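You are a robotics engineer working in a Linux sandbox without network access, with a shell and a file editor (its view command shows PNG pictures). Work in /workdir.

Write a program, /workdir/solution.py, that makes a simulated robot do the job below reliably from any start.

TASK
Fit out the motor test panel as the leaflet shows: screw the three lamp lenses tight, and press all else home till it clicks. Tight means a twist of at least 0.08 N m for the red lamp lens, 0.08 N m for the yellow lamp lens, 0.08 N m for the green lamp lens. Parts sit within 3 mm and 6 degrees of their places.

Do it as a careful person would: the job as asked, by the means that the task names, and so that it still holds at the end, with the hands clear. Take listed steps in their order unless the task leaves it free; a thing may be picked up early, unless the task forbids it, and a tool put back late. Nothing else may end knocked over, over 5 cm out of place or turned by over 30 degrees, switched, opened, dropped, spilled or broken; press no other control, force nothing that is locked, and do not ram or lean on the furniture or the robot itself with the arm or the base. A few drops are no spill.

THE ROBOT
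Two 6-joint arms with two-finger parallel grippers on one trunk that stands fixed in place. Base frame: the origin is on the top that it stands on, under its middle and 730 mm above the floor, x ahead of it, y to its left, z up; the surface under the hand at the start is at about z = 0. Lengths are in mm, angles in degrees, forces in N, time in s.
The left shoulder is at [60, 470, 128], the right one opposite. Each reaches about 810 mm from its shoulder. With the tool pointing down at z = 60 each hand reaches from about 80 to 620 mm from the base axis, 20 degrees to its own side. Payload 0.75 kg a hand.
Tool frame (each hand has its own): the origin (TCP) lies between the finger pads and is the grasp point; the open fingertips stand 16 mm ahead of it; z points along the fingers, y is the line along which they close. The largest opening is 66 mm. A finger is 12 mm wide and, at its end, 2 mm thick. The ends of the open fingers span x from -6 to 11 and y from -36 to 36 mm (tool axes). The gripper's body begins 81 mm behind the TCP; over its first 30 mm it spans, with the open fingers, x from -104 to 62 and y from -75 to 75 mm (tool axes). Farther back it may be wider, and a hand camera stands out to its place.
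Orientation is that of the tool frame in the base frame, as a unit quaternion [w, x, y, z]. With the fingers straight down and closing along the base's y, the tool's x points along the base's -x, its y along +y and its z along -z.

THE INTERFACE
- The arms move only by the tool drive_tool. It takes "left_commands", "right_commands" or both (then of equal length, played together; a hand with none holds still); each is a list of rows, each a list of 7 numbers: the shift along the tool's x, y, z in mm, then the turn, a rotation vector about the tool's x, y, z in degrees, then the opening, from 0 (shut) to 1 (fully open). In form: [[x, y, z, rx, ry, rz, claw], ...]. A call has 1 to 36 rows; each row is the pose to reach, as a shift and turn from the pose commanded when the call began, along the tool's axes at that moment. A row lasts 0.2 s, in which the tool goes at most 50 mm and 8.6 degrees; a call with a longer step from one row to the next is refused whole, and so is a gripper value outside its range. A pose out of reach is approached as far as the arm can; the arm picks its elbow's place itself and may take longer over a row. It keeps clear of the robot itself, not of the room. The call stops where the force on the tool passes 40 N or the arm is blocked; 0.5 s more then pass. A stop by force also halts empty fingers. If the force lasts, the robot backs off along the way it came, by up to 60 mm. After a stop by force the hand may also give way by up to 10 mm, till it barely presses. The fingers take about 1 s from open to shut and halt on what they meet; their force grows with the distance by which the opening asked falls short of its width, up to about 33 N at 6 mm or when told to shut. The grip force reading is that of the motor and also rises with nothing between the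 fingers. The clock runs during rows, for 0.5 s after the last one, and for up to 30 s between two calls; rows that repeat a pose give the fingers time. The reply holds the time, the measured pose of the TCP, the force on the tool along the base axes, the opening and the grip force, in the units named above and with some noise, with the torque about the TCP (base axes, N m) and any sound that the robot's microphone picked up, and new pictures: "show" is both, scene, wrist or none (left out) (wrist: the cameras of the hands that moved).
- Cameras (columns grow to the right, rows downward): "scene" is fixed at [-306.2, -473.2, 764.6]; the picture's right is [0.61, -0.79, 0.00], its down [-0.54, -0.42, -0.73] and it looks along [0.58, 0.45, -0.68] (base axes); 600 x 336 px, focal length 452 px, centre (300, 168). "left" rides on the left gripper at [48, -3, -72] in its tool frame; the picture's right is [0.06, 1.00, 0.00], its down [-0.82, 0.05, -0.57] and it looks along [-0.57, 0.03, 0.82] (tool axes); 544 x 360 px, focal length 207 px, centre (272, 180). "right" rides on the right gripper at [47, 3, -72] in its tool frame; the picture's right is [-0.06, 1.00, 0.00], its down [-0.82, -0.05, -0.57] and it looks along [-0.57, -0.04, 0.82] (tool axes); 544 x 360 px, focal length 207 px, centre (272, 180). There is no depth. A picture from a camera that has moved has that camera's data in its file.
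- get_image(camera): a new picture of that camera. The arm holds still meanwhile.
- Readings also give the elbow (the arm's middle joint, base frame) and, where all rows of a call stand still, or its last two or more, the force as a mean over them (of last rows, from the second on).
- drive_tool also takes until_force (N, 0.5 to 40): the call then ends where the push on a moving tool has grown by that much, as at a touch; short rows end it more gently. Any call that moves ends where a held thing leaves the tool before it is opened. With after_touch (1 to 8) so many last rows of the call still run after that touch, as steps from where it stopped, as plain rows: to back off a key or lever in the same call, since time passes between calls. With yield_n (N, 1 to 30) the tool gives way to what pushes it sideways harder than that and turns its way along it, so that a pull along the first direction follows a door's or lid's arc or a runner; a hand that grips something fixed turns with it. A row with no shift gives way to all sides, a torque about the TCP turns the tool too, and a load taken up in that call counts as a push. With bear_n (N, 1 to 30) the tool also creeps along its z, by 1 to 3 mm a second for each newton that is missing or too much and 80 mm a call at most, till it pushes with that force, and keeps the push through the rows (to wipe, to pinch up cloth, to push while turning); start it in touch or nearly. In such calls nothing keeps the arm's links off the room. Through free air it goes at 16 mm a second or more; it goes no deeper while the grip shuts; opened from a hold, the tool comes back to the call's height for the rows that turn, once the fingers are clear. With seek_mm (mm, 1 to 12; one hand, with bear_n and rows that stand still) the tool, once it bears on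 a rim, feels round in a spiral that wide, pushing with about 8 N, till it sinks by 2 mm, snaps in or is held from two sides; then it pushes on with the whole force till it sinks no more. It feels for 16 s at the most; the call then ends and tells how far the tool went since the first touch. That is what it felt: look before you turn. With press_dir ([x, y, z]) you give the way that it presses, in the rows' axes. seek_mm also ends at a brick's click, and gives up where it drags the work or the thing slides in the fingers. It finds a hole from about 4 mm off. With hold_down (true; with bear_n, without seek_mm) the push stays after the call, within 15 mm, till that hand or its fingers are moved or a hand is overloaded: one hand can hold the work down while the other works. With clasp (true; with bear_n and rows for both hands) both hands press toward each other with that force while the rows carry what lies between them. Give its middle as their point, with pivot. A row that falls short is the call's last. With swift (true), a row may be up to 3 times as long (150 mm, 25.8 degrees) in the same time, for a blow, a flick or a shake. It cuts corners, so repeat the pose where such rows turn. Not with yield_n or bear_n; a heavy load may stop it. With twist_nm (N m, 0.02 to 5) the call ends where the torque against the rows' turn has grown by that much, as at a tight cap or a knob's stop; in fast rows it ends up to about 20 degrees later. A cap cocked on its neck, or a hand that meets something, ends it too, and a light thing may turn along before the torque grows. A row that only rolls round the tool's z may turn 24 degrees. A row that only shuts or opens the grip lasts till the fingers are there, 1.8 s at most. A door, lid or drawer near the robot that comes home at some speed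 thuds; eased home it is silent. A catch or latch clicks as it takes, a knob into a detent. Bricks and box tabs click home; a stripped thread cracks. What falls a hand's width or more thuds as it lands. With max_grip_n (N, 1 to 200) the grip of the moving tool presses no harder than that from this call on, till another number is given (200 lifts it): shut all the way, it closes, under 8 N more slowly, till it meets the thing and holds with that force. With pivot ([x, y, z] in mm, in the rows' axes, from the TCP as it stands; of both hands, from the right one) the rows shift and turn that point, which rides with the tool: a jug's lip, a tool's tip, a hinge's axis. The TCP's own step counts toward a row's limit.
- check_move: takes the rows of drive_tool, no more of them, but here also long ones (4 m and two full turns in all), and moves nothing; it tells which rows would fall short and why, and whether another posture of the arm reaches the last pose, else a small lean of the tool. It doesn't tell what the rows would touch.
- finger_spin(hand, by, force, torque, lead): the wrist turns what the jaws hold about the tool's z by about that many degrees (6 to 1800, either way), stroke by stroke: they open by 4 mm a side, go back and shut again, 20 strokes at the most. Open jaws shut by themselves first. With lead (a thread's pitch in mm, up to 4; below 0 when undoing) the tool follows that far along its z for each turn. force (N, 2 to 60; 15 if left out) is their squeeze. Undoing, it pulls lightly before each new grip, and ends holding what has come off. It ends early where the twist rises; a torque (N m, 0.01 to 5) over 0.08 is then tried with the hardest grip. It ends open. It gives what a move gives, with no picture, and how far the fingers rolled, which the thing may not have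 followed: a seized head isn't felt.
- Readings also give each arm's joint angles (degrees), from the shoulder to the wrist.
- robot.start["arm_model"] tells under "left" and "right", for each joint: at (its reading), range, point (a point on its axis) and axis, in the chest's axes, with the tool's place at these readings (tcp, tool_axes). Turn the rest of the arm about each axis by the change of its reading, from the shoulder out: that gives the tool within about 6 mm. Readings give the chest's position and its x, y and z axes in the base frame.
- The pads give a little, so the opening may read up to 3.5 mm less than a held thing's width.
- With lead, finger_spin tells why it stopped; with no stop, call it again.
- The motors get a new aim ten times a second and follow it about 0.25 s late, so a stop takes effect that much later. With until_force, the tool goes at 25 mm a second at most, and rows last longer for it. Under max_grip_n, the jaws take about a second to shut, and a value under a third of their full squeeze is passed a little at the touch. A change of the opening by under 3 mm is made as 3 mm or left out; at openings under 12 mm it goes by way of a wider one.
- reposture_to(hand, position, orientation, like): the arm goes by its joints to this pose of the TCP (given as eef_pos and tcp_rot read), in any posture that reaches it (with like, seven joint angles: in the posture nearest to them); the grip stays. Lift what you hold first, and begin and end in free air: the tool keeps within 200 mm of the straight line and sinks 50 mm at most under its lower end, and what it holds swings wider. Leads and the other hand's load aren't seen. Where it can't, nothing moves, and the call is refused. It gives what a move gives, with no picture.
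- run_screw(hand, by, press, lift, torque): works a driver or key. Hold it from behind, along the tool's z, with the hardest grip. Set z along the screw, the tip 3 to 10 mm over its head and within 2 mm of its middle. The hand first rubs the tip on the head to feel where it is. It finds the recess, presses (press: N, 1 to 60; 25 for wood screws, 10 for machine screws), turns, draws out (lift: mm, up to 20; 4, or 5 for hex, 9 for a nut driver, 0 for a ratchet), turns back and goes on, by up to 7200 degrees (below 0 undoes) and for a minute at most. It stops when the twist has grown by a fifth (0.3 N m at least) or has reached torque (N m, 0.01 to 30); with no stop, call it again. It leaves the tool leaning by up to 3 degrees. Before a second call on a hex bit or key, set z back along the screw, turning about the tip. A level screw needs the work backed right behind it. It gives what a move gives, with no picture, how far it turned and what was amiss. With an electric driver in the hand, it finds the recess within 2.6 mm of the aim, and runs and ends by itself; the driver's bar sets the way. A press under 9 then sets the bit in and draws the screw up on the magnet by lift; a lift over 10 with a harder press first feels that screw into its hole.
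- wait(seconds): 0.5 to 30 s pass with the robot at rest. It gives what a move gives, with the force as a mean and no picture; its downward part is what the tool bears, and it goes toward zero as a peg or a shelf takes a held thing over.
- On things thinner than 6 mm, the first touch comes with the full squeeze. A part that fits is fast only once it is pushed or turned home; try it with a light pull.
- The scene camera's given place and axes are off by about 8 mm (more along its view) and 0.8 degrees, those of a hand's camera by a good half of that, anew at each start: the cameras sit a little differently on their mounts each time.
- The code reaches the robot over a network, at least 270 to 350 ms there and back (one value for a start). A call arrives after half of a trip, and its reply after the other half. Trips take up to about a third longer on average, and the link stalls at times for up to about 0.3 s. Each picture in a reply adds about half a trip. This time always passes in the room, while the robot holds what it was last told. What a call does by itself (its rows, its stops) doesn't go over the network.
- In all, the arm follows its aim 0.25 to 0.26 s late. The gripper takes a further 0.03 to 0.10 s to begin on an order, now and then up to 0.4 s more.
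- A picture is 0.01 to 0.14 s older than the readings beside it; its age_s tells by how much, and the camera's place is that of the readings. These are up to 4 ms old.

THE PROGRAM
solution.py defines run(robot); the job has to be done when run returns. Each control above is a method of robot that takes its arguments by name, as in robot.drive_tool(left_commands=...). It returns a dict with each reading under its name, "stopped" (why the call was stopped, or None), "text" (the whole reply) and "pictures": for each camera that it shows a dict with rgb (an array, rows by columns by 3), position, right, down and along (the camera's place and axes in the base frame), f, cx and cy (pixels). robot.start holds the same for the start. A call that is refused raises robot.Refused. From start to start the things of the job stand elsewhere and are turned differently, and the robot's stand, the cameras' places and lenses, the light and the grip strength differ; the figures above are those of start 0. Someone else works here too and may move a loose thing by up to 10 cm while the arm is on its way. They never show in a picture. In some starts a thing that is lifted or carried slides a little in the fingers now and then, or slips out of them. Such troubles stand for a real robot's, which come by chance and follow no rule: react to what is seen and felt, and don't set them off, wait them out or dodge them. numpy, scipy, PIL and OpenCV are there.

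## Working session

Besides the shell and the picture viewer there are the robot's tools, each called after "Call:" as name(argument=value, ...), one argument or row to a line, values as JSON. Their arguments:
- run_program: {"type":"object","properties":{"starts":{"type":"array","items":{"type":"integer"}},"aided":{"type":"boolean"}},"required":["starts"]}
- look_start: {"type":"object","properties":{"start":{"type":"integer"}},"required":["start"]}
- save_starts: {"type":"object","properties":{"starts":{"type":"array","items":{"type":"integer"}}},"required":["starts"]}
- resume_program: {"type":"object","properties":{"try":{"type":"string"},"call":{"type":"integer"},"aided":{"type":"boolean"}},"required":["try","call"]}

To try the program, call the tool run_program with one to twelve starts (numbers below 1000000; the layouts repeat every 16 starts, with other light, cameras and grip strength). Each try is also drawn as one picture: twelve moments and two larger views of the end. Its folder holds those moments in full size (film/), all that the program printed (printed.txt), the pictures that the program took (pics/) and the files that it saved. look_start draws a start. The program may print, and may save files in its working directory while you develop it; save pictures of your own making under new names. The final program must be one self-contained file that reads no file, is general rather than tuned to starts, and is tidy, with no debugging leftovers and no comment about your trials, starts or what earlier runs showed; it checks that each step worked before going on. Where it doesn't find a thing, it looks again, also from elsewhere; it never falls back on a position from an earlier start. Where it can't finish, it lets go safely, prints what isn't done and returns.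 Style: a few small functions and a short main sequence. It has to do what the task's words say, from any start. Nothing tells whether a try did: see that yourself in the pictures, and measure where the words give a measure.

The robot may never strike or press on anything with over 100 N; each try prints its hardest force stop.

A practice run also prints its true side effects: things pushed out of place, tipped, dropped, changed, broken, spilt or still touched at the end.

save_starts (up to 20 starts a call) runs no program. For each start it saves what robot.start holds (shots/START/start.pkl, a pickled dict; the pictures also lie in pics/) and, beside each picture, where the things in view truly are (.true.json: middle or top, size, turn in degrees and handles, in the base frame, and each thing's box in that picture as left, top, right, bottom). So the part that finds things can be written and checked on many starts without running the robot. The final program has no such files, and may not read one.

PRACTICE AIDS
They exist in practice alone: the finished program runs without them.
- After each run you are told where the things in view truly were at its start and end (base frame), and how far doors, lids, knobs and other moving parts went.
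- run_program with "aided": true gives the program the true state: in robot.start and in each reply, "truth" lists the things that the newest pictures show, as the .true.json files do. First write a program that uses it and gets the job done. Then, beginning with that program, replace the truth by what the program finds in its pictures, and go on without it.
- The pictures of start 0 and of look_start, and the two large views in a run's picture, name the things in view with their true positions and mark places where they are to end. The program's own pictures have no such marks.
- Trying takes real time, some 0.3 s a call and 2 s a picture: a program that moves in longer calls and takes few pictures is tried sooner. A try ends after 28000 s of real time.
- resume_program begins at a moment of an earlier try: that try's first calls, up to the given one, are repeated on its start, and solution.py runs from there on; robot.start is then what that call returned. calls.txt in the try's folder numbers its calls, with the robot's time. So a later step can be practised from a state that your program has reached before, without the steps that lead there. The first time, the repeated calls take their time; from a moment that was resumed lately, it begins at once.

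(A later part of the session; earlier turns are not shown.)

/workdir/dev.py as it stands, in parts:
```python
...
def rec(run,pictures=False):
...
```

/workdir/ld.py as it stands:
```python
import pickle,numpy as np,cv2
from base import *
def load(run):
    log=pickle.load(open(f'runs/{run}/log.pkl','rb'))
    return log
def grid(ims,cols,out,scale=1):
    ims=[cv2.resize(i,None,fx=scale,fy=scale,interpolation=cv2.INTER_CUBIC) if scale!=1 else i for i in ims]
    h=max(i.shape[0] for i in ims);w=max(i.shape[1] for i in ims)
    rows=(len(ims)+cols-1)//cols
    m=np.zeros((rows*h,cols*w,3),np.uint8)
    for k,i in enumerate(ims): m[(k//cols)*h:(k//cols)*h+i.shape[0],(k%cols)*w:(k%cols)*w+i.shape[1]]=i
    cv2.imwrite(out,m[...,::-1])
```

```bash
cd /workdir; cat > a1.py <<'E'
from dev import *
r=rec('009_start33')
for n,a,x in r[:3]:
    print(n,[k for k in x]); 
print(json.dumps(r[0][2]['truth'],default=str)[:2500])
E
python3 a1.py; grep -v "   find" runs/009_start33/notes.txt | wc; cat runs/009_start33/printed.txt | head -40
```

```text
start ['stopped', 'text', 'clock', 'left_eef_pos', 'left_tcp_rot', 'left_contact_force', 'left_torque', 'left_finger_gap', 'left_finger_force', 'left_joint angles', 'left_elbow', 'right_eef_pos', 'right_tcp_rot', 'right_contact_force', 'right_torque', 'right_finger_gap', 'right_finger_force', 'right_joint angles', 'right_elbow', 'chest position', 'chest axes', 'truth', 'pictures', 'arm_model']
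reposture_to ['stopped', 'text', 'clock', 'left_eef_pos', 'left_tcp_rot', 'left_contact_force', 'left_torque', 'left_finger_gap', 'left_finger_force', 'left_joint angles', 'left_elbow', 'right_eef_pos', 'right_tcp_rot', 'right_contact_force', 'right_torque', 'right_finger_gap', 'right_finger_force', 'right_joint angles', 'right_elbow', 'chest position', 'chest axes', 'truth', 'pictures']
drive_tool ['stopped', 'text', 'clock', 'left_eef_pos', 'left_tcp_rot', 'left_contact_force', 'left_torque', 'left_finger_gap', 'left_finger_force', 'left_joint angles', 'left_elbow', 'right_eef_pos', 'right_tcp_rot', 'right_contact_force', 'right_torque', 'right_finger_gap', 'right_finger_force', 'right_joint angles', 'right_elbow', "left joints allow a turn about the tool's z of", 'chest position', 'chest axes', 'truth', 'pictures']
[{"name": "cartridge fuse", "centre": [234.0, 204.0, 16.0], "size": [14.0, 51.0, 14.0], "yaw": 6.0, "tilt": 0, "foot_top_z": [9.0, 23.0]}, {"name": "cartridge fuse", "centre": [160.0, 192.0, 7.0], "size": [14.0, 51.0, 14.0], "yaw": -164.0, "tilt": 0, "foot_top_z": [0.0, 14.0]}, {"name": "fuse cover", "centre": [404.0, 416.0, 27.0], "size": [109.0, 65.0, 43.0], "yaw": -135.0, "tilt": 5, "foot_top_z": [0.0, 54.0]}, {"name": "black capacitor", "centre": [314.0, 202.0, 27.0], "size": [36.0, 36.0, 60.0], "yaw": 110.0, "tilt": 90, "foot_top_z": [9.0, 45.0]}, {"name": "white capacitor", "centre": [285.0, 405.0, 24.0], "size": [30.0, 30.0, 52.0], "yaw": 87.0, "tilt": 90, "foot_top_z": [9.0, 39.0]}, {"name": "link plug", "centre": [153.0, -328.0, 7.0], "size": [13.0, 32.0, 29.0], "yaw": 167.0, "tilt": 90, "foot_top_z": [0.0, 13.0]}, {"name": "link plug", "centre": [166.0, -201.0, 9.0], "size": [13.0, 32.0, 29.0], "yaw": -180.0, "tilt": 101, "foot_top_z": [0.0, 18.0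]}, {"name": "link plug", "centre": [277.0, -353.0, 26.0], "size": [13.0, 32.0, 29.0], "yaw": 137.0, "tilt": 0, "foot_top_z": [11.0, 40.0]}, {"name": "orange relay", "centre": [353.0, -432.0, 17.0], "size": [34.0, 34.0, 54.0], "yaw": -11.0, "tilt": 90, "foot_top_z": [0.0, 34.0]}, {"name": "blue timer", "centre": [277.0, -235.0, 26.0], "size": [34.0, 34.0, 57.0], "yaw": 155.0, "tilt": 90, "foot_top_z": [9.0, 43.0]}, {"name": "red lamp lens", "centre": [210.0, -364.0, 22.0], "size": [27.0, 27.0, 25.0], "yaw": -2.0, "tilt": 0, "foot_top_z": [9.0, 34.0]}, {"name": "yellow lamp lens", "centre": [412.0, -202.0, 13.0], "size": [27.0, 27.0, 25.0], "yaw": 17.0, "tilt": 0, "foot_top_z": [0.0, 25.0]}, {"name": "green lamp lens", "centre": [410.0, -424.0, 13.0], "size": [27.0, 27.0, 25.0], "yaw": -174.0, "tilt": 0, "foot_top_z": [0.0, 25.0]}, {"name": "test panel", "centre": [280.0, 0.0, 26.0], "size": [280.0, 210.0, 51.0], "yaw": -90.0, "tilt": 0, "foot_top_z": [0.0, 51.0]}, {"name": "relay board", "centre": [285.0, -295.0, 10.0], "size": [230.0, 220.0, 20.0], "yaw": -90.0, "tilt": 0, "foot_top_z": [0.0, 20.0]}, {"name": "test panel leaflet", "centre": [570.0, -36.0, 133.0], "size": [420.0, 193.0, 265.0], "yaw": -90.0, "tilt": 0, "foot_top_z": [0.0, 265.0]}]
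    573    7607   40291
the fuse does not go in; trying again
the fuse does not go in; trying again
the fuse does not go in; trying again
the left hand was stopped: stopped in row 3 (left hand): the held thing left the tool; the commanded pose is now the measured one; trying again
the yellow lamp lens is not where it was; trying again
the yellow lamp lens is not in its socket; trying again
the right hand was stopped: stopped in row 4 (right hand): the force on the tool passed its limit at 40 N (the readings are from after the stop); the commanded pose is now the measured one; trying again
the right hand was stopped: stopped in row 2 (right hand): the force on the tool passed its limit at 40 N (the readings are from after the stop); the commanded pose is now the measured one; trying again
the right hand was stopped: stopped in row 3 (right hand): the held thing left the tool; the commanded pose is now the measured one; trying again
the right hand was stopped: stopped in row 5 (right hand): the held thing left the tool; the commanded pose is now the measured one; trying again
the right hand was stopped: stopped in row 5 (right hand): the force on the tool passed its limit at 40 N (the readings are from after the stop); the commanded pose is now the measured one; trying again
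the right hand was stopped: stopped in row 2 (right hand): the force on the tool passed its limit at 40 N (the readings are from after the stop); the commanded pose is now the measured one; trying again
the yellow lamp lens is not held as it was; trying again
the yellow lamp lens is not where it was; trying again
the left hand was stopped: stopped in row 3 (left hand): the held thing left the tool; the commanded pose is now the measured one; trying again
the yellow lamp lens is not where it was; trying again
the green lamp lens has not come down tight; trying again
the green lamp lens has not come down tight; trying again
the left hand was stopped: stopped in row 3 (left hand): the held thing left the tool; the commanded pose is now the measured one; trying again
the green lamp lens has not come down tight; trying again
the left hand was stopped: stopped in row 3 (left hand): the held thing left the tool; the commanded pose is now the measured one; trying again
the left hand was stopped: stopped in row 3 (left hand): the held thing left the tool; the commanded pose is now the measured one; trying again
the green lamp lens has not come down tight; trying again
the green lamp lens is not in its socket; trying again
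the grip on the green lamp lens missed; trying again
the green lamp lens has not come down tight; trying again
the green lamp lens has not come down tight; trying again
the green lamp lens is not in its socket; trying again
the left hand was stopped: stopped in row 2 (left hand): the held thing left the tool; the commanded pose is now the measured one; trying again
the green lamp lens has not come down tight; trying again
the green lamp lens has not come down tight; trying again
the green lamp lens has not come down tight; trying again
All parts are home and the lenses are tight.
```

```bash
cd /workdir; cat > a1.py <<'E'
from dev import *
for s in sys.argv[1:]:
    r=rec(s)
    last=None;out=[]
    for i,(n,a,x) in enumerate(r):
        t=[t for t in x.get('truth') or [] if t['name']=='test panel']
        if t and x['pictures']:
            p=(t[0]['centre'][0],t[0]['centre'][1],t[0]['yaw'])
            if p!=last: out.append('%d:%g,%g,%g'%(i,*p))
            last=p
    print(s,len(r),' '.join(out))
E
python3 a1.py 009_start3{2,3,4,5,6,7,8,9}; for s in 2 3 4 5 6 7 8 9; do echo s3$s $(grep -E "HOME|GIVE UP" runs/009_start3$s/notes.txt | awk '{printf "%s:%s%s ", $1, ($3=="GIVE"?"X":""), ($3=="GIVE"?$8:$4)}'); done
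```

```text
009_start32 996 0:280,50,-90 692:283,50,-90
009_start33 1108 0:280,0,-90 490:279,1,-90 602:277,2,-91 612:278,-2,-89 613:272,-2,-89 617:260,-16,-85 621:257,-14,-87 638:256,-15,-86 655:255,-16,-86 667:255,-20,-84 668:246,-32,-80 672:245,-33,-80
009_start34 1331 0:280,50,-90 580:276,54,-90 646:276,55,-90 663:277,55,-91 680:276,55,-91 697:277,56,-91 710:274,61,-91 714:272,59,-90 718:272,60,-90 722:242,93,-90 726:280,49,-89 755:281,46,-89 771:280,46,-89 846:280,45,-89 945:280,46,-89 1202:279,46,-90 1324:279,47,-90
009_start35 1194 0:330,0,-90 317:327,2,-90 387:327,-1,-89 403:327,0,-89 440:323,-5,-87 457:321,-7,-86 474:319,-9,-85 491:318,-11,-84 508:316,-13,-83 525:314,-16,-81 542:311,-19,-80
009_start36 1926 0:330,50,-90 331:324,56,-90 345:322,55,-90 358:320,59,-90 362:319,59,-89 366:315,62,-89 370:314,62,-88 374:310,72,-89 377:312,69,-88 381:312,68,-87 385:314,66,-86 389:315,75,-88 393:308,78,-88 410:308,79,-88 439:304,85,-88 446:301,85,-88 519:304,100,-88 606:305,102,-88 1223:304,103,-88 1491:303,104,-89 1593:301,107,-90 1717:297,111,-91 1813:297,112,-91 1913:296,112,-92
009_start37 1773 0:280,100,-90 1127:281,105,-91
009_start38 2568 0:280,0,-90 2082:279,-5,-88 2098:277,-4,-89 2117:275,-2,-90 2135:273,-4,-89 2152:270,-8,-87 2169:271,-11,-85 2170:271,-7,-87 2187:272,-11,-85 2188:270,-27,-80 2193:272,-21,-82 2222:270,-20,-82 2472:269,-19,-83 2533:269,-20,-83
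009_start39 1009 0:330,0,-90 787:329,1,-90 848:326,-9,-88 864:322,-13,-88 868:321,-14,-88 902:320,-15,-88 919:318,-16,-88 936:319,-17,-89 937:315,-18,-88 954:315,-19,-88 971:313,-22,-88 975:313,-23,-88 992:312,-26,-87 996:312,-27,-87
s32 47:black 65:white 117:orange 155:blue 175:fuse 194:fuse 362:fuse 392:fuse 419:link 455:link 502:link 576:red 693:yellow 990:green
s33 54:black 90:white 111:orange 140:blue 161:fuse 199:fuse 317:fuse 347:fuse 369:link 394:link 417:link 491:red 723:Xthe 1098:Xthe
s34 49:black 66:white 138:orange 171:blue 191:fuse 305:Xthe 429:Xthe 452:fuse 478:link 495:link 512:link 737:Xthe 1203:yellow 1325:green
s35 47:black 66:white 90:orange 110:blue 133:fuse 151:fuse 168:fuse 187:fuse 209:link 227:link 259:link 318:red 547:Xthe 1183:Xthe
s36 47:black 65:white 104:orange 127:blue 147:fuse 179:fuse 197:fuse 213:fuse 234:link 252:link 270:link 442:Xthe 661:Xthe 1916:Xthe
s37 65:black 94:white 116:orange 405:Xthe 444:fuse 481:fuse 500:fuse 518:fuse 822:Xthe 1104:Xthe 1377:Xthe 1467:red 1556:yellow 1767:green
s38 47:black 128:white 152:orange 177:blue 486:Xthe 823:Xthe 1142:Xthe 1371:Xthe 1677:Xthe 1829:link 1859:link 1988:red 2233:Xthe 2558:Xthe
s39 49:black 65:white 99:orange 119:blue 137:fuse 153:fuse 186:fuse 203:fuse 222:link 241:link 259:link 322:red 788:yellow 999:Xthe
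```

```bash
cd /workdir; awk '$1>=259 && $1<=460' runs/009_start35/notes.txt | grep -v "   find" | cut -c1-230
```

```text
259 698s HOME link plug
261 705s locate red lamp lens 0.93 65 [245.87 -380.79 20.63] 2.92 [0.79 -0.25 -1.79]
261 705s take 0.31 right [245.97 -375.88 28.47] 17.33 27 43.00
262 708s last look 0.91 47 [-0.05 -0.27 -1.31]
264 712s at grip [-0.56 -0.38 -0.15 -0.23 -0.04 -0.15] [-1. -1.8 0.1]
265 714s shut 25.30 27 [-0.61 0.04 -0.11 -0.03 0.03 -0.17] [-1. 0.8 0. ]
266 716s in hand 0.93 0.93 46 0.93 46 [0.28 0.14 -0.53 0.16 0.37 -0.02] [0.28 0.14 -0.53 0.16 0.37 -0.02]
266 716s deliver 0.23 True [246.61 77.16 55.6 ] 18.08 43.00
267 721s in hand 0.86 0.79 46 0.87 46 [-0.35 0.04 0.27 0.85 1.21 0.13] [-0.62 -0.04 0.58 0.3 -0.73 0.02]
267 721s panel 0.76 180 [-0.27 0.7 0.33]
269 725s above [0.32 -0.04 9.24 0.03 0. 0.12] [3.7 16.6 2.6]
271 729s feel 0 [-0.45 -0.2 4.83 0.13 -0.08 0.09] [4.1 18.9 11. ]
277 746s over seat 0.94 57 [-0.4 -1.1 3.77] 3.66
283 762s stroke None -154.89 [-0.02 -0.38 -1.32] [1.7 -5. 3.7] 0.00 -0.08 26.00
291 782s stroke None -154.49 [-0.75 -0.22 -1.69] [-2.5 0.7 4.5] 0.01 -0.48 26.40
299 802s stroke None -154.70 [-0.43 -0.3 -2.74] [1.4 -2.5 2.5] 0.00 -0.27 25.30
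307 824s > drive_tool stopped in row 12 (left hand): the torque grew by the amount asked; the commanded pose is now the measured one
307 824s stroke stopped in row 12 (left hand): the torque grew by the amount asked; the commanded pose is now the measured one -116.68 [15.3 1.26 -3.21] [2.1 -1.1 0.1] 0.02 0.00 15.40
309 828s extra 2.41 0.85 0.14 11.20
310 830s extra 5.09 1.17 0.24 12.70
311 832s extra 8.39 0.87 0.07 14.60
312 834s extra 10.79 1.47 0.19 9.00
313 835s > drive_tool stopped in row 1 (left hand): the held thing left the tool; the commanded pose is now the measured one
313 835s extra 11.90 -0.00 -0.01 0.80
318 846s over seat 0.92 70 [-3.14 0.97 -0.1 ] 0.47
318 846s HOME red lamp lens
321 857s locate yellow lamp lens 0.93 68 [281.68 -239.31 21.98] 4.18 [0.45 -0.23 -1.5 ]
321 857s take 0.02 right [282.54 -237.31 30.02] 4.18 27 43.00
322 860s last look 0.96 36 [-0.03 -0.16 -0.65]
324 864s at grip [0.55 -0.68 0.08 -0.3 0.02 -0.01] [3.1 2.9 0. ]
325 865s shut 24.90 27 [0.72 -0.45 0.32 -0.17 -0.04 -0.06] [0.4 2. -0.1]
326 867s in hand 0.84 0.85 49 0.84 49 [0.73 0.12 -0.47 0.42 2.52 -0.55] [0.53 0.14 -0.24 0.42 3.02 -0.23]
326 867s deliver 0.00 True [252.86 5.16 57.12] 1.85 43.00
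327 871s in hand 0.84 0.83 49 0.87 49 [-0.34 0.01 0.17 -0.46 1.4 -0.61] [-0.36 -0.09 0.17 -0.6 1.58 -0.43]
327 871s panel 0.77 229 [-2.64 1.45 0.09]
327 871s PANEL MOVED [321.31 4.02 0.1 0.04 -0.01 0.41] [323.93 2.11 0. 0. 0. 0.06]
327 871s TROUBLE the panel has moved
329 874s deliver 0.00 True [250.16 6.27 57.27] 3.27 43.00
330 876s in hand 0.84 0.86 49 0.89 50 [-0.01 0.02 -0.05 -0.02 0.17 -0.71] [0.26 0.1 -0.37 0.72 0.1 -0.02]
330 876s panel 0.78 212 [-0.04 0.11 -0.07]
331 878s above [0.37 -0.02 8.44 -0.2 -0.05 -0.15] [1.9 5.6 -0.5]
333 882s feel 0 [-0.65 -0.12 4.77 0.07 0.02 -0.05] [1. 5.2 8.8]
337 894s over seat 0.87 53 [-0.56 0.64 3.97] 1.49
348 919s stroke None 154.60 [-0.46 0.85 -2.16] [2. 8.7 5.4] 0.01 0.47 25.30
358 942s stroke None 154.80 [-0.33 -0.51 -3.79] [-2.4 -3.1 5.1] 0.07 0.28 26.20
367 964s stroke None 154.62 [-0.42 0.79 -3.87] [-0.6 -0.3 2. ] 0.04 0.46 25.30
377 988s > drive_tool stopped in row 11 (right hand): the torque grew by the amount asked; the commanded pose is now the measured one
377 988s stroke stopped in row 11 (right hand): the torque grew by the amount asked; the commanded pose is now the measured one 115.82 [-11.21 8.75 -4.74] [-0.7 1.7 0.2] 0.01 -0.00 18.00
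379 992s extra 2.19 1.18 0.21 10.10
380 995s extra 4.99 1.38 0.20 9.60
381 997s extra 8.28 1.09 0.22 9.80
382 999s extra 11.28 1.09 0.20 9.60
383 1000s extra 14.20 1.18 0.22 10.00
388 1011s over seat 0.91 67 [-0.74 -4.63 -0.3 ] 4.65
388 1011s TROUBLE the yellow lamp lens is not in its socket
392 1018s locate yellow lamp lens 0.93 63 [248.18 0.05 50.05] 4.64 [-0.28 0.06 0.79]
392 1018s take 0.01 left [249.05 -3.04 57.11] 4.64 27 43.00
394 1028s last look 0.97 37 [0.93 -0.02 -0.36]
401 1041s at grip [2.51 -3.66 8.84 -0.76 -0.51 0.12] [-4.9 10.6 -3.6]
402 1043s shut 25.70 27 [1.28 -4.48 9.28 -0.89 -0.35 0.05] [-1.3 1.2 0.7]
403 1045s > drive_tool stopped in row 4 (left hand): the held thing left the tool; the commanded pose is now the measured one
403 1045s TROUBLE the left hand was stopped: stopped in row 4 (left hand): the held thing left the tool; the commanded pose is now the measured one
406 1049s seek yellow lamp lens [251.7 -1.78 20. ] lost
406 1049s seek yellow lamp lens [310. 0. 20.] lost
409 1062s find yellow lamp lens 0.95 25 [248.92 0.69 49.46] 7.60
409 1062s find yellow lamp lens 0.14 31 [250.75 -79.28 51.99] 91.70
409 1062s seek yellow lamp lens [150. 0. 20.] loose
411 1068s locate yellow lamp lens 0.91 63 [248.24 0.34 49.64] 2.45 [-0.68 -0.35 0.18]
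411 1068s take 0.00 left [249.02 -2.49 56.82] 2.45 27 43.00
413 1078s last look 0.98 39 [1.01 0.09 -0.05]
420 1091s at grip [0.96 -2.03 11.83 -1.19 -0.44 -0.15] [-0.2 2.6 -1.5]
421 1092s shut 25.30 27 [0.36 -2.55 12.01 -1.29 -0.36 -0.28] [-0.5 1. 0.6]
422 1094s > drive_tool stopped in row 3 (left hand): the held thing left the tool; the commanded pose is now the measured one
422 1094s TROUBLE the left hand was stopped: stopped in row 3 (left hand): the held thing left the tool; the commanded pose is now the measured one
425 1099s seek yellow lamp lens [249.46 0.01 20. ] lost
425 1099s seek yellow lamp lens [310. 0. 20.] lost
428 1110s find yellow lamp lens 0.95 43 [248.26 0.18 49.89] 3.40
428 1110s seek yellow lamp lens [150. 0. 20.] loose
430 1115s locate yellow lamp lens 0.92 63 [248.36 0.62 49.76] 4.83 [0.11 0.44 -0.13]
430 1115s take 0.01 right [249.09 2.5 57.25] 4.83 27 43.00
431 1121s last look 0.96 34 [0.83 -0.07 -0.72]
438 1134s at grip [0.29 0.15 5.45 0.89 -0.75 0.4 ] [5. 12.1 1.6]
439 1135s shut 26.00 27 [-0.22 0.23 5.43 0.91 -0.71 0.73] [3.1 7.4 0.1]
440 1138s > drive_tool stopped in row 6 (right hand): the held thing left the tool; the commanded pose is now the measured one
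440 1138s TROUBLE the right hand was stopped: stopped in row 6 (right hand): the held thing left the tool; the commanded pose is now the measured one
443 1142s seek yellow lamp lens [248.56 -0.34 20. ] lost
443 1142s seek yellow lamp lens [310. 0. 20.] lost
445 1147s find yellow lamp lens 0.93 31 [245.51 -6.93 48.94] 0.88
445 1147s find yellow lamp lens 0.20 61 [255.74 -78.96 49.72] 9.34
445 1147s seek yellow lamp lens [150. 0. 20.] loose
447 1153s locate yellow lamp lens 0.88 89 [245.08 -6.66 48.82] 1.83 [-0.44 0.27 -0.12]
447 1153s take 0.00 right [245.68 -3.9 56.05] 1.83 27 43.00
448 1156s last look 0.88 50 [0.25 0.02 -0.44]
455 1169s at grip [0.1 1.7 7.81 1. -0.25 -0.04] [-2.1 -5. -3.8]
456 1171s shut 26.00 27 [0.31 1.77 8.17 1.04 -0.34 -0.02] [0.4 0.9 -0.1]
457 1173s > drive_tool stopped in row 5 (right hand): the held thing left the tool; the commanded pose is now the measured one
457 1173s TROUBLE the right hand was stopped: stopped in row 5 (right hand): the held thing left the tool; the commanded pose is now the measured one
460 1178s seek yellow lamp lens [247.33 -4.7 20. ] lost
460 1178s seek yellow lamp lens [310. 0. 20.] lost
```

```bash
cd /workdir; cat > a2.py <<'E'
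from dev import *
r=rec(sys.argv[1])
for i in range(int(sys.argv[2]),int(sys.argv[3])+1):
    n,a,x=r[i]
    h='left' if 'left_commands' in a or a.get('hand')=='left' else 'right'
    rows=a.get(h+'_commands',[])
    print(i,n,h,'%.1fs'%x.get('clock',0),len(rows),np.array(rows[-1]) if rows else '',{k:v for k,v in a.items() if 'commands' not in k and k!='show'},'|',np.array(x[h+'_eef_pos']),np.array(x[h+'_joint angles'])[[0,1,3,4,5,6]],'F',np.array(x[h+'_contact_force']),'T',np.array(x[h+'_torque']),'g',x[h+'_finger_gap'],x[h+'_finger_force'],(x['stopped'] or '')[:50],x.get('heard') or '')
    if len(sys.argv)>4 and x['stopped']: print(x['text'][:900])
E
python3 a2.py 009_start35 299 314 t
```

```text
299 drive_tool left 802.3s 14 [  0.     0.     0.     0.     0.   149.66   0.  ] {'twist_nm': 0.15} | [254.   72.4  57.9] [  62.7   22.    92.9    3.2   64.4 -154.7] F [ 1.4 -2.5  2.5] T [ 0.05 -0.04  0.  ] g 25.3 9.9  
300 drive_tool left 804.1s 5 [ 3.28  2.2  -8.74 -0.66  1.29 -0.28  0.  ] {} | [254.   72.5  58. ] [  62.7   22.    92.9    3.2   64.4 -154.9] F [-2.3  2.4  0.5] T [-0.19 -0.13  0.  ] g 25.3 9.7  
301 drive_tool left 805.6s 2 [0.   0.   0.   0.   0.   0.   0.65] {'max_grip_n': 200} | [254.1  72.4  58.2] [  62.7   22.    92.8    3.2   64.4 -154.9] F [-0.6  2.5 -1.3] T [-0.04 -0.06 -0.02] g 43.1 0.0  
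302 drive_tool left 808.0s 7 [   0.      0.      0.     -0.     -0.   -155.      0.65] {} | [253.9  73.7  58.6] [62.7 22.  92.8  3.1 64.9 -0.1] F [-3.9  5.7 -2. ] T [-0.23 -0.04 -0.01] g 43.1 0.0  
303 drive_tool left 810.2s 7 [   0.      0.      0.      0.      0.   -155.      0.65] {} | [254.6  72.1  58.8] [ 62.6  22.   92.8   3.2  64.5 154.6] F [ 2.5 -4.9  0.6] T [ 0.21  0.11 -0.01] g 43.1 0.1  
304 drive_tool left 812.9s 2 [0. 0. 0. 0. 0. 0. 0.] {'max_grip_n': 12} | [254.1  71.8  58.7] [ 62.7  22.   92.8   3.3  64.4 155.2] F [ 1.7 -4.9  0.6] T [ 0.28  0.06 -0.03] g 26.4 10.0  
305 drive_tool left 814.8s 5 [-4.04  1.12  9.54 -0.56 -1.33  0.27  0.  ] {} | [253.9  71.7  58.6] [ 62.7  22.   92.8   3.3  64.4 155.2] F [ 1.6 -4.8  6.7] T [ 0.17 -0.02 -0.01] g 26.4 9.6  
306 drive_tool left 818.6s 15 [  0.     0.     0.    -0.     0.   160.34   0.  ] {'twist_nm': 0.15} | [253.7  73.1  57.8] [62.7 22.  92.9  3.3 64.6 -4.8] F [-1.7  2.7  4.1] T [-0.2  -0.21  0.06] g 26.4 9.9  
307 drive_tool left 824.1s 14 [  0.     0.     0.    -0.    -0.   149.66   0.  ] {'twist_nm': 0.15} | [269.9  74.2  57.2] [  61.3   22.3   92.6    2.    63.1 -116.7] F [ 2.1 -1.1  0.1] T [-0.2  -0.01  0.02] g 15.4 3.9 stopped in row 12 (left hand): the torque grew by  
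clock: 824.1
left_eef_pos: [269.9, 74.2, 57.2]
left_tcp_rot: [0.023, 0.999, 0.026, -0.006]
left_contact_force: [2.1, -1.1, 0.1]
left_torque: [-0.2, -0.01, 0.02]
left_finger_gap: 15.4
left_finger_force: 3.9
left_joint angles: [61.3, 22.3, 0.0, 92.6, 2.0, 63.1, -116.7]
left_elbow: [141.1, 321.9, 383.0]
right_eef_pos: [275.6, -441.9, 260.8]
right_tcp_rot: [0.028, 0.049, 0.998, -0.009]
right_contact_force: [0.4, 1.1, -0.4]
right_torque: [0.0, 0.0, 0.02]
right_finger_gap: 43.1
right_finger_force: 0.1
right_joint angles: [8.9, -28.3, 0.0, 110.7, -1.7, 94.8, 14.2]
right_elbow: [-29.0, -483.9, 419.8]
left joints allow a turn about the tool's z of: [50.0, -290.0]
chest position: [-0.2, -0.1, 128.2]
chest axes: [[1.0, 0.0, 0.0], [0.0, 1.0, 0.0], [0.0, 0.0, 1.0]]
stopped in row 12 (left hand): the torque grew by the amount asked; the commanded pose is now the measured one
308 drive_tool left 826.0s 5 [-15.54   0.88  -1.98   0.63  -1.6    0.77   0.  ] {} | [270.3  74.3  57.4] [  61.3   22.3   92.6    1.9   63.1 -116.4] F [ 17.7 -13.7  -5.2] T [ 0.19 -0.1   0.01] g 13.0 10.0  
309 drive_tool left 828.2s 4 [0. 0. 0. 0. 0. 3. 0.] {} | [270.2  73.9  57.6] [  61.3   22.3   92.6    2.    63.1 -118.8] F [ 16.6 -13.2  -6.8] T [ 0.36 -0.09  0.14] g 12.1 11.2  
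310 drive_tool left 830.3s 4 [ 0.  0.  0.  0. -0.  3.  0.] {} | [270.3  73.2  58.1] [  61.3   22.2   92.5    2.    63.  -121.5] F [ 18.2 -13.   -0.2] T [0.17 0.11 0.24] g 10.8 12.7  
311 drive_tool left 832.2s 4 [ 0.  0.  0. -0.  0.  3.  0.] {} | [269.9  72.7  58.6] [  61.3   22.2   92.4    2.    63.  -124.8] F [ 17.3 -14.3  -4.1] T [ 0.52 -0.07  0.07] g 8.4 14.6  
312 drive_tool left 833.9s 4 [ 0.  0.  0.  0. -0.  3.  0.] {} | [269.8  72.2  59.1] [  61.4   22.2   92.4    2.1   63.  -127.2] F [14.6 -8.6 -4.2] T [-0.19 -0.16  0.19] g 6.8 9.0  
313 drive_tool left 835.2s 4 [ 0.  0.  0. -0.  0.  3.  0.] {} | [270.7  71.3  59.9] [  61.3   22.2   92.3    2.    62.8 -128.3] F [ 2.2 -4.4  0.5] T [ 0.18  0.05 -0.01] g 0.0 0.8 stopped in row 1 (left hand): the held thing left  
clock: 835.2
left_eef_pos: [270.7, 71.3, 59.9]
left_tcp_rot: [0.029, 0.997, -0.076, 0.0]
left_contact_force: [2.2, -4.4, 0.5]
left_torque: [0.18, 0.05, -0.01]
left_finger_gap: 0.0
left_finger_force: 0.8
left_joint angles: [61.3, 22.2, 0.0, 92.3, 2.0, 62.8, -128.3]
left_elbow: [141.1, 321.9, 383.0]
right_eef_pos: [275.6, -442.0, 260.9]
right_tcp_rot: [0.028, 0.049, 0.998, -0.009]
right_contact_force: [-0.3, 0.9, -0.6]
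right_torque: [-0.01, 0.0, -0.02]
right_finger_gap: 43.1
right_finger_force: 0.1
right_joint angles: [8.9, -28.3, 0.0, 110.7, -1.7, 94.8, 14.2]
right_elbow: [-29.0, -483.9, 419.8]
left joints allow a turn about the tool's z of: [40.0, -300.0]
chest position: [-0.2, -0.1, 128.2]
chest axes: [[1.0, 0.0, 0.0], [0.0, 1.0, 0.0], [0.0, 0.0, 1.0]]
stopped in row 1 (left hand): the held thing left the tool; the commanded pose is now the measured one
314 drive_tool left 837.2s 6 [-14.44   4.47 -11.4   -0.15  -1.39   0.71   0.  ] {} | [270.5  73.1  61.5] [  61.3   22.1   91.9    1.9   63.9 -128. ] F [ 12.4  -6.  -11.6] T [-0.35 -0.2   0.12] g 0.0 3.1  
```

```bash
cd /workdir; grep -h -B1 -A6 "stroke stopped" runs/009_start3[2-9]/notes.txt | grep -E "stroke|extra" | sed -e 's/stopped in row \([0-9]*\) (\([a-z]*\) hand): the/STOP r\1 \2/' -e 's/; the commanded pose is now the measured one//' | cut -c1-150 | head -150
```

```text
565 1435s stroke STOP r10 left torque grew by the amount asked -104.49 [10.52 1.88 3.25] [1.7 -0.2 4.1] -0.02 0.00 21.10
567 1440s extra 1.90 1.44 0.25 9.80
568 1441s extra 4.70 1.64 0.22 10.30
569 1443s extra 7.71 1.64 0.17 9.40
570 1444s extra 10.81 1.54 0.23 9.10
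571 1446s extra 13.70 1.64 0.20 10.20
681 1737s stroke STOP r14 right held thing left the tool -14.60 [3.06 1.99 20.05] [3.5 15.7 8. ] -0.03 0.00 0.00
683 1740s extra 2.81 0.30 0.03 25.50
684 1742s extra 5.70 0.41 0.01 25.80
685 1744s extra 8.60 0.51 0.00 25.90
686 1746s extra 12.01 0.10 0.02 26.10
687 1747s extra 14.82 0.29 0.02 26.00
979 2442s stroke STOP r14 right held thing left the tool 149.92 [-2.99 9.32 18.47] [0.4 1.4 2.8] 0.02 0.00 8.10
981 2446s extra 2.99 0.12 -0.01 4.10
982 2447s extra 5.59 0.52 0.04 3.60
983 2449s extra 8.59 0.52 0.02 3.90
984 2451s extra 11.59 0.52 0.06 4.10
985 2452s extra 14.82 0.29 0.04 4.20
480 1188s stroke STOP r11 left torque grew by the amount asked -105.90 [12.09 0.48 5.56] [1.7 -0.4 3.3] -0.05 0.00 17.30
482 1193s extra 2.18 0.73 0.10 11.60
483 1195s extra 4.80 1.12 0.19 10.30
484 1196s extra 8.29 0.62 0.13 10.40
485 1198s extra 11.11 0.80 0.12 10.40
486 1200s extra 14.63 0.28 0.06 9.50
590 1447s stroke STOP r12 left torque grew by the amount asked -118.48 [8.77 -1.49 6.4 ] [0.3 5.5 0. ] 0.04 0.00 21.00
592 1451s extra 2.10 0.90 0.11 10.30
593 1453s extra 5.68 0.32 0.07 9.30
594 1455s extra 8.88 0.11 0.12 11.00
595 1457s extra 11.81 0.19 0.19 9.70
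596 1459s extra 14.78 0.22 0.05 3.60
892 2141s stroke STOP r8 left held thing left the tool -73.90 [0.88 1.11 16.04] [-5.3 21.7 -3.9] 0.00 -0.00 7.80
894 2144s extra 2.68 0.80 0.01 12.80
895 2146s extra 5.69 0.79 -0.02 13.40
896 2148s extra 8.57 0.91 0.04 13.00
897 2150s extra 11.38 1.11 0.03 13.00
898 2151s extra 14.70 0.79 0.00 12.90
995 2380s stroke STOP r14 left held thing left the tool -150.51 [0.68 -1.22 15.49] [3.6 -16.8 4.1] -0.01 0.00 8.00
997 2383s extra 2.32 0.61 0.05 23.00
998 2385s extra 5.42 0.51 -0.01 22.90
999 2387s extra 8.32 0.60 0.02 22.70
1000 2388s extra 11.52 0.41 -0.02 22.80
1001 2390s extra 14.63 0.30 0.05 22.90
570 1537s stroke STOP r10 left torque grew by the amount asked 58.53 [-22.22 -0.03 7.48] [0.3 -0.9 0.2] 0.03 0.00 0.00
572 1541s extra 2.61 0.32 0.21 11.40
573 1542s extra 5.62 0.31 0.16 10.60
574 1544s extra 8.71 0.21 0.16 11.10
575 1546s extra 12.10 -0.17 0.00 11.20
576 1548s extra 15.01 -0.08 0.05 10.80
1010 2502s stroke STOP r7 left held thing left the tool -72.10 [0.15 -0.15 11.65] [-0.6 1.9 -0.4] 0.04 0.00 4.40
1012 2505s extra 2.89 0.26 -0.02 7.20
1013 2507s extra 5.69 0.46 0.01 7.70
1014 2509s extra 8.79 0.35 -0.02 7.00
1015 2510s extra 11.89 0.25 -0.03 7.30
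1016 2512s extra 15.08 0.07 -0.06 6.70
1192 2935s stroke STOP r14 left held thing left the tool -143.39 [13.36 -3.59 12.34] [1.5 -3.6 2. ] 0.00 0.00 0.30
1194 2939s extra 2.69 0.64 0.07 1.20
1195 2941s extra 6.19 0.14 0.01 0.20
1196 2942s extra 9.32 0.02 -0.06 0.10
1197 2944s extra 11.62 0.72 0.08 0.10
1198 2946s extra 15.20 0.14 -0.03 0.10
1312 3221s stroke STOP r12 left held thing left the tool -126.20 [12.26 -0.28 11.13] [0.5 -0.6 0. ] -0.06 0.00 0.00
1314 3224s extra 3.01 0.34 0.03 6.00
1315 3226s extra 6.39 -0.03 0.00 6.60
1316 3228s extra 9.02 0.34 -0.02 6.10
1317 3229s extra 11.92 0.44 0.08 6.30
1318 3231s extra 15.10 0.26 0.01 6.60
307 824s stroke STOP r12 left torque grew by the amount asked -116.68 [15.3 1.26 -3.21] [2.1 -1.1 0.1] 0.02 0.00 15.40
309 828s extra 2.41 0.85 0.14 11.20
310 830s extra 5.09 1.17 0.24 12.70
311 832s extra 8.39 0.87 0.07 14.60
312 834s extra 10.79 1.47 0.19 9.00
313 835s extra 11.90 -0.00 -0.01 0.80
377 988s stroke STOP r11 right torque grew by the amount asked 115.82 [-11.21 8.75 -4.74] [-0.7 1.7 0.2] 0.01 -0.00 18.00
379 992s extra 2.19 1.18 0.21 10.10
380 995s extra 4.99 1.38 0.20 9.60
381 997s extra 8.28 1.09 0.22 9.80
382 999s extra 11.28 1.09 0.20 9.60
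383 1000s extra 14.20 1.18 0.22 10.00
1456 3484s stroke STOP r12 left torque grew by the amount asked -110.49 [10.62 1.46 -0.72] [3.8 -0.8 0.6] -0.04 0.00 22.20
1458 3487s extra 2.22 2.04 0.27 11.30
1459 3489s extra 4.59 2.67 0.34 12.70
1460 3490s extra 7.68 2.58 0.28 12.60
1461 3492s extra 10.61 2.65 0.34 11.60
1462 3494s extra 13.71 2.55 0.32 9.70
1545 3687s stroke STOP r13 left torque grew by the amount asked 35.70 [-4.28 2.58 5.2 ] [0.2 1.7 0.7] -0.21 0.00 25.80
1547 3691s extra 2.47 0.97 0.08 10.80
1548 3692s extra 4.79 1.65 0.13 10.10
1549 3694s extra 7.97 1.47 0.14 10.90
1550 3696s extra 10.96 1.48 0.14 11.40
1551 3697s extra 13.99 1.45 0.15 11.20
1756 4167s stroke STOP r13 right held thing left the tool 141.22 [-0.01 -0.28 20.1 ] [0.2 2. 1.2] -0.03 0.00 0.00
1758 4170s extra 2.71 0.39 0.04 0.10
1759 4172s extra 5.70 0.40 0.02 0.20
1760 4174s extra 8.70 0.40 0.05 0.00
1761 4175s extra 11.61 0.49 0.01 0.10
1762 4177s extra 14.77 0.33 -0.02 0.00
1975 4917s stroke STOP r3 right torque grew by the amount asked -145.47 [0.98 1.16 5.54] [-1.5 -7.6 -0.3] -0.15 -0.00 25.90
1977 4921s extra 1.59 1.81 0.15 11.30
1978 4922s extra 4.99 1.41 0.10 13.10
1979 4924s extra 7.70 1.70 0.18 11.70
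1980 4926s extra 10.88 1.52 0.19 11.60
1981 4928s extra 13.61 1.79 0.24 11.60
2072 5146s stroke STOP r6 right held thing left the tool -95.37 [18.22 -8.28 1.69] [2. 5.4 1.3] -0.04 0.00 0.00
2074 5150s extra 2.60 0.69 0.14 24.00
2075 5152s extra 5.49 0.80 0.15 23.70
2076 5154s extra 8.68 0.61 0.10 23.70
2077 5155s extra 11.71 0.59 0.14 23.30
2078 5157s extra 14.29 1.00 0.14 23.30
311 808s stroke STOP r11 left torque grew by the amount asked -98.89 [14.07 3.98 -1.71] [-0.7 4. -0.5] -0.06 0.00 17.60
313 811s extra 2.41 1.46 0.23 9.70
314 814s extra 6.19 -0.00 -0.01 14.20
315 815s extra 6.79 -0.00 -0.05 14.80
316 817s extra 9.62 0.17 -0.02 14.10
775 1891s stroke STOP r14 left held thing left the tool -147.20 [14.62 2.61 11.52] [1.2 -1.8 1.3] 0.06 0.00 0.00
777 1894s extra 2.99 0.28 -0.05 0.00
778 1896s extra 6.09 0.18 -0.07 0.10
779 1898s extra 8.89 0.38 -0.03 0.20
780 1900s extra 12.07 0.19 -0.02 0.10
781 1901s extra 14.78 0.48 -0.02 0.00
837 2045s stroke STOP r14 right torque grew by the amount asked 152.10 [-1.49 12.67 -2.99] [4.1 7.2 3.2] 0.01 0.00 1.80
840 2050s extra 2.53 0.50 0.14 26.10
841 2052s extra 5.52 0.51 0.09 25.60
842 2053s extra 8.41 0.61 0.17 25.60
843 2055s extra 11.32 0.71 0.27 25.60
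844 2058s extra 19.62 0.41 0.21 26.00
```

```bash
cd /workdir; ls runs/009_start35 | grep -v state; grep -h -i -E "crack|thud" runs/009_start3*/notes.txt | cut -c1-150 | sort | uniq -c | sort -rn | head -20; for s in 2 3 4 5 6 7 8 9; do echo s3$s; grep -E "> " runs/009_start3$s/notes.txt | grep -v -i "snap\|click" | head -5 | cut -c1-200; done
```

```text
calls.txt
film
film.png
n
notes.txt
pics
printed.txt
rec.pkl
solution.py
      1 70 226s > drive_tool heard: thud | stopped in row 6 (left hand): the held thing left the tool; the commanded pose is now the measured one
      1 2190 5421s > wait heard: thud, thud
      1 1777 4443s > drive_tool heard: thud | stopped in row 5 (right hand): the held thing left the tool; the commanded pose is now the measured one
s32
272 734s > drive_tool stopped in row 3 (left hand): the force on the tool passed its limit at 40 N (the readings are from after the stop); the commanded pose is now the measured one
290 772s > drive_tool heard: pop
565 1435s > drive_tool stopped in row 10 (left hand): the torque grew by the amount asked; the commanded pose is now the measured one
672 1702s > drive_tool stopped in row 1 (right hand): the held thing left the tool; the commanded pose is now the measured one
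674 1707s > drive_tool stopped in row 7 (right hand): the force on the tool passed its limit at 42 N (the readings are from after the stop); the commanded pose is now the measured one
s33
180 482s > drive_tool stopped in row 3 (left hand): the force on the tool passed its limit at 41 N (the readings are from after the stop); the commanded pose is now the measured one
281 710s > drive_tool stopped in row 3 (left hand): the held thing left the tool; the commanded pose is now the measured one
480 1188s > drive_tool stopped in row 11 (left hand): the torque grew by the amount asked; the commanded pose is now the measured one
487 1203s > drive_tool stopped in row 5 (left hand): the held thing left the tool; the commanded pose is now the measured one
590 1447s > drive_tool stopped in row 12 (left hand): the torque grew by the amount asked; the commanded pose is now the measured one
s34
194 558s > drive_tool left hand out of reach, approached as far as the arm can: row 18 (row 18: the arm would meet the robot's body; short by 24.0 mm and 0.0 degrees)
205 590s > drive_tool left hand out of reach, approached as far as the arm can: row 11 (row 11: the arm would meet the robot's body; short by 24.0 mm and 0.0 degrees)
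215 616s > drive_tool left hand out of reach, approached as far as the arm can: row 4 (row 4: the arm would meet the robot's body; short by 5.0 mm and 3.0 degrees)
226 644s > drive_tool left hand out of reach, approached as far as the arm can: row 11 (row 11: the arm would meet the robot's body; short by 23.0 mm and 0.0 degrees)
236 670s > drive_tool left hand out of reach, approached as far as the arm can: row 12 (row 12: the arm would meet the robot's body; short by 23.0 mm and 0.0 degrees)
s35
307 824s > drive_tool stopped in row 12 (left hand): the torque grew by the amount asked; the commanded pose is now the measured one
313 835s > drive_tool stopped in row 1 (left hand): the held thing left the tool; the commanded pose is now the measured one
377 988s > drive_tool stopped in row 11 (right hand): the torque grew by the amount asked; the commanded pose is now the measured one
403 1045s > drive_tool stopped in row 4 (left hand): the held thing left the tool; the commanded pose is now the measured one
422 1094s > drive_tool stopped in row 3 (left hand): the held thing left the tool; the commanded pose is now the measured one
s36
320 862s > drive_tool stopped in row 1 (left hand): the held thing left the tool; the commanded pose is now the measured one
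327 878s > drive_tool stopped in row 4 (left hand): the held thing left the tool; the commanded pose is now the measured one
345 913s > drive_tool stopped in row 5 (left hand): the force on the tool passed its limit at 40 N (the readings are from after the stop); the commanded pose is now the measured one
358 940s > drive_tool stopped in row 5 (left hand): the force on the tool passed its limit at 40 N (the readings are from after the stop); the commanded pose is now the measured one
360 943s > drive_tool stopped in row 5 (left hand): the force on the tool passed its limit at 40 N (the readings are from after the stop); the commanded pose is now the measured one
s37
1107 2740s > drive_tool right hand out of reach, approached as far as the arm can: row 1 (row 1: joint 5 at its end (1 is at the shoulder); short by 11.0 mm and 1.0 degrees)
1111 2745s > drive_tool right hand out of reach, approached as far as the arm can: row 1 (row 1: joint 5 at its end (1 is at the shoulder); short by 15.0 mm and 1.0 degrees)
1113 2752s > drive_tool right hand out of reach, approached as far as the arm can: row 24 (row 24: joint 5 at its end (1 is at the shoulder); short by 12.0 mm and 7.0 degrees)
1117 2757s > drive_tool right hand out of reach, approached as far as the arm can: row 1 (row 1: joint 5 at its end (1 is at the shoulder); short by 10.0 mm and 0.0 degrees)
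1119 2760s > drive_tool right hand out of reach, approached as far as the arm can: row 1 (row 1: joint 5 at its end (1 is at the shoulder); short by 5.0 mm and 3.0 degrees)
s38
70 226s > drive_tool heard: thud | stopped in row 6 (left hand): the held thing left the tool; the commanded pose is now the measured one
231 624s > drive_tool stopped in row 4 (right hand): the force on the tool passed its limit at 40 N (the readings are from after the stop); the commanded pose is now the measured one
974 2344s > drive_tool stopped in row 20 (left hand): the held thing left the tool; the commanded pose is now the measured one
1777 4443s > drive_tool heard: thud | stopped in row 5 (right hand): the held thing left the tool; the commanded pose is now the measured one
1810 4522s > drive_tool stopped in row 3 (right hand): the held thing left the tool; the commanded pose is now the measured one
s39
311 808s > drive_tool stopped in row 11 (left hand): the torque grew by the amount asked; the commanded pose is now the measured one
314 814s > drive_tool stopped in row 4 (left hand): the held thing left the tool; the commanded pose is now the measured one
315 815s > drive_tool stopped in row 1 (left hand): the held thing left the tool; the commanded pose is now the measured one
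775 1891s > drive_tool stopped in row 14 (left hand): the held thing left the tool; the commanded pose is now the measured one
837 2045s > drive_tool stopped in row 14 (right hand): the torque grew by the amount asked; the commanded pose is now the measured one
```

```bash
cd /workdir; awk '$1>=65 && $1<=165' runs/009_start37/notes.txt | grep -v "   find" | cut -c1-170
```

```text
65 205s HOME black capacitor
67 213s locate white capacitor 0.80 246 [195.06 497.49 23.3 ] 90.99 [0.17 -0.19 -0.79]
67 213s take 1.35 left [200.97 511.05 28.76] 45.99 30.20 46.20
68 217s last look 0.93 123 [0.21 -0.19 -1.08]
75 229s at grip [1.81 0.86 -0.8 -0.2 0.12 -0.21] [-1.1 -0.8 -1.4]
76 230s shut 28.20 30.20 [1.86 1.02 -0.79 -0.23 0.03 -0.17] [-0.9 -0.5 -0.3]
77 232s in hand 0.76 0.77 89 0.78 89 [-1.01 0.36 3.78 -0.48 0.66 0.08] [-1.1 0.32 4. -0.59 0.71 0.17]
77 232s deliver 0.64 True [343.03 148.61 77.25] 45.73 46.20
78 239s in hand 0.49 0.21 91 0.62 102 [0.04 0.1 -0.11 0.1 0.07 -0.32] [4.75 -0.4 -0.53 0.08 -9.17 -0.19]
78 239s SLID
78 239s panel 0.83 275 [0.63 -0.17 -0.75]
78 239s TROUBLE the white capacitor has slid in the fingers
80 242s deliver 0.40 True [350.57 151.47 79.65] 36.56 46.20
81 247s in hand 0.60 0.61 102 0.64 104 [0.08 -0.06 0.32 -0.4 0. -0.5 ] [0.2 -0.07 0.15 -0.41 0.47 -0.19]
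81 247s panel 0.85 343 [0.17 0.16 0.78]
84 253s above [0.17 0.15 13.52 -0.11 0.05 -0.19] [-0.5 -1.4 -3.6]
86 256s feel 0 [-0.26 0.15 8.09 -0.32 0.04 0.07] [-0.6 -0.7 2.2]
87 262s feel 1.50 [-0.25 0.09 5.43 -0.11 0.16 -0.28] [3.2 -5. 0.4]
88 263s push 10 [-0.32 0.25 4.53 -0.11 -0. -0.39] [10.4 -8.3 6.1]
89 265s push 14 [-0.59 1.07 1.88 0.04 -0.13 -0.43] [10.4 -8.5 7.7]
90 266s push 18 [-0.5 1.32 0.76 -0.1 -0.12 -0.24] [10.4 -6.2 16.5]
91 268s > drive_tool heard: snap
91 268s push 22 [-0.29 1.29 -0.21 -0.17 -0.14 -0.17] [9.5 -7.7 16.6]
94 274s HOME white capacitor
97 284s locate orange relay 0.83 268 [306.49 -202.29 27.15] 90.42 [-0.4 0.39 0.2 ]
97 284s take 2.26 right [306.68 -195.01 32.15] 35.42 34 50.00
98 289s last look 0.94 115 [0.38 0.47 -0.6 ]
100 293s at grip [-0.5 -0.62 0.14 0.01 -0.01 -0.3 ] [-4.5 -7.3 -1.4]
101 294s shut 33.00 34 [-0.22 -0.57 0.31 0. -0.19 -0.41] [-0.6 -1.2 0.1]
102 296s in hand 0.89 0.89 118 0.91 117 [0.41 -0.14 -0.16 -0.12 -0.88 0.42] [0.4 -0.11 -0.13 -0.27 -0.48 0.29]
102 296s deliver 0.79 True [351.05 62.56 67.87] 53.22 50.00
103 302s in hand 0.62 0.35 118 0.85 114 [-0.01 -0. 0.05 -0.08 0.28 -0.04] [2.82 -0.11 2.97 0.01 -0.47 -0.05]
103 302s SLID
103 302s panel 0.82 195 [-0.14 0.18 0.6 ]
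104 304s above [0.36 -0.07 13.55 -0.22 0.02 -0.05] [-2.8 -1.8 -1.6]
106 308s feel 0 [0.14 0.59 7.99 -0.11 0.15 -0.14] [4.4 4.8 4.6]
107 313s feel 1.50 [0.06 0.29 6.19 0.08 0.13 -0.29] [3.6 7.3 2.9]
108 315s push 10 [-0.03 0.3 6.1 0.08 0.07 -0.23] [3.1 5.7 9.6]
109 316s push 14 [0.17 0.11 4.64 0. 0.1 -0.29] [6.6 10.3 11.9]
110 318s push 18 [-0.16 -0.1 3.86 -0. 0.01 -0.19] [5.3 10.8 15. ]
111 320s push 22 [-0.06 -1.02 0.68 -0.02 0.14 -0.17] [8.1 13.3 20. ]
112 322s push 27 [-0.18 -1. 0.42 0.12 0.29 -0.43] [7.5 12.2 24. ]
113 323s > drive_tool heard: snap | stopped in row 4 (right hand): the force on the tool passed its limit at 40 N (the readings are from after the stop); the commanded po
116 328s HOME orange relay
118 336s locate blue timer 0.72 330 [152.55 -220.58 21.83] 102.92 [0.35 1.46 0.18]
118 336s take 1.46 right [144.68 -219.87 20.82] 47.92 34 50.00
119 341s last look 0.93 129 [0.16 -0.4 -0.06]
126 353s at grip [2.09 3.02 5.06 0.84 -0.82 0.13] [0.1 -0.3 -1.7]
127 355s shut 33.50 34 [2.08 3.18 5.13 1.15 -0.85 -0.13] [0.5 0.3 -0.4]
128 357s in hand 0.88 0.88 129 0.88 129 [-1.16 0.36 1.31 1.74 -7.75 -1.06] [-1.16 0.36 1.31 1.74 -7.75 -1.06]
128 357s deliver 0.63 True [352.03 -4.15 67.96] 46.47 50.00
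129 364s in hand 0.82 0.76 129 0.75 129 [0.01 -0.01 -0.04 0.08 -0.17 0.12] [0.02 -0.01 -0.11 -0.5 -0.3 0.01]
129 364s panel 0.90 342 [0.19 0.17 -0.01]
135 375s above [0.68 1.48 22.54 0.89 -0.33 -0.29] [1.5 2.1 -2.1]
137 380s feel 0 [-1.07 -1.87 13.51 -0.48 0.12 -0.03] [-0.3 -0.4 -3. ]
138 385s feel 1.50 [-1.14 -3.63 11.52 -0.49 0.25 -0.09] [-4.4 -4.9 -1.7]
139 390s feel 3 [-1.56 -1.53 11.41 0.02 -0.01 0.17] [-2.3 -2.4 0.9]
140 395s feel 4.50 [-0.18 -2.22 12.23 0.02 0.1 0.13] [0.4 -1.1 0.9]
140 395s TROUBLE the blue timer does not go in
143 400s deliver 0.62 True [351.99 -4.05 67.94] 46.31 50.00
144 402s in hand 0.79 0.74 129 0.76 129 [0.01 -0.03 -0.02 0.01 -0.1 0.19] [-0.01 -0.1 -0.03 -0.53 -0.29 0.33]
144 402s panel 0.91 351 [-0.26 -0.15 0.17]
150 413s above [0. 0.59 23.2 0.84 -0.48 -0. ] [0.6 -0.6 -1.4]
152 418s feel 0 [-2.74 -1.64 15.28 -0.23 0.53 0.29] [-2.9 -2.4 -3.4]
153 423s feel 1.50 [-1.19 -2.43 14.11 -0.38 0.23 0.01] [-1.7 -2.2 0.5]
154 428s feel 3 [-1.26 -1.96 13.27 -0.09 0.14 0.01] [0.1 -1.7 -0.6]
155 433s feel 4.50 [0.55 -1.36 14.03 0.01 0.25 -0.04] [2.5 3.5 0.9]
155 433s TROUBLE the blue timer does not go in
158 438s deliver 0.62 True [351.95 -3.96 67.93] 46.21 50.00
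159 440s in hand 0.67 0.29 129 0.75 128 [0.01 -0.02 -0.04 -0.14 0.03 0.01] [2.42 -0.26 2.35 -1.35 2.5 1.92]
159 440s SLID
159 440s panel 0.89 347 [-0.06 -0.06 0.14]
165 451s above [0.44 0.68 22.31 0.86 -0.22 -0.34] [1.6 0.3 -2.8]
```

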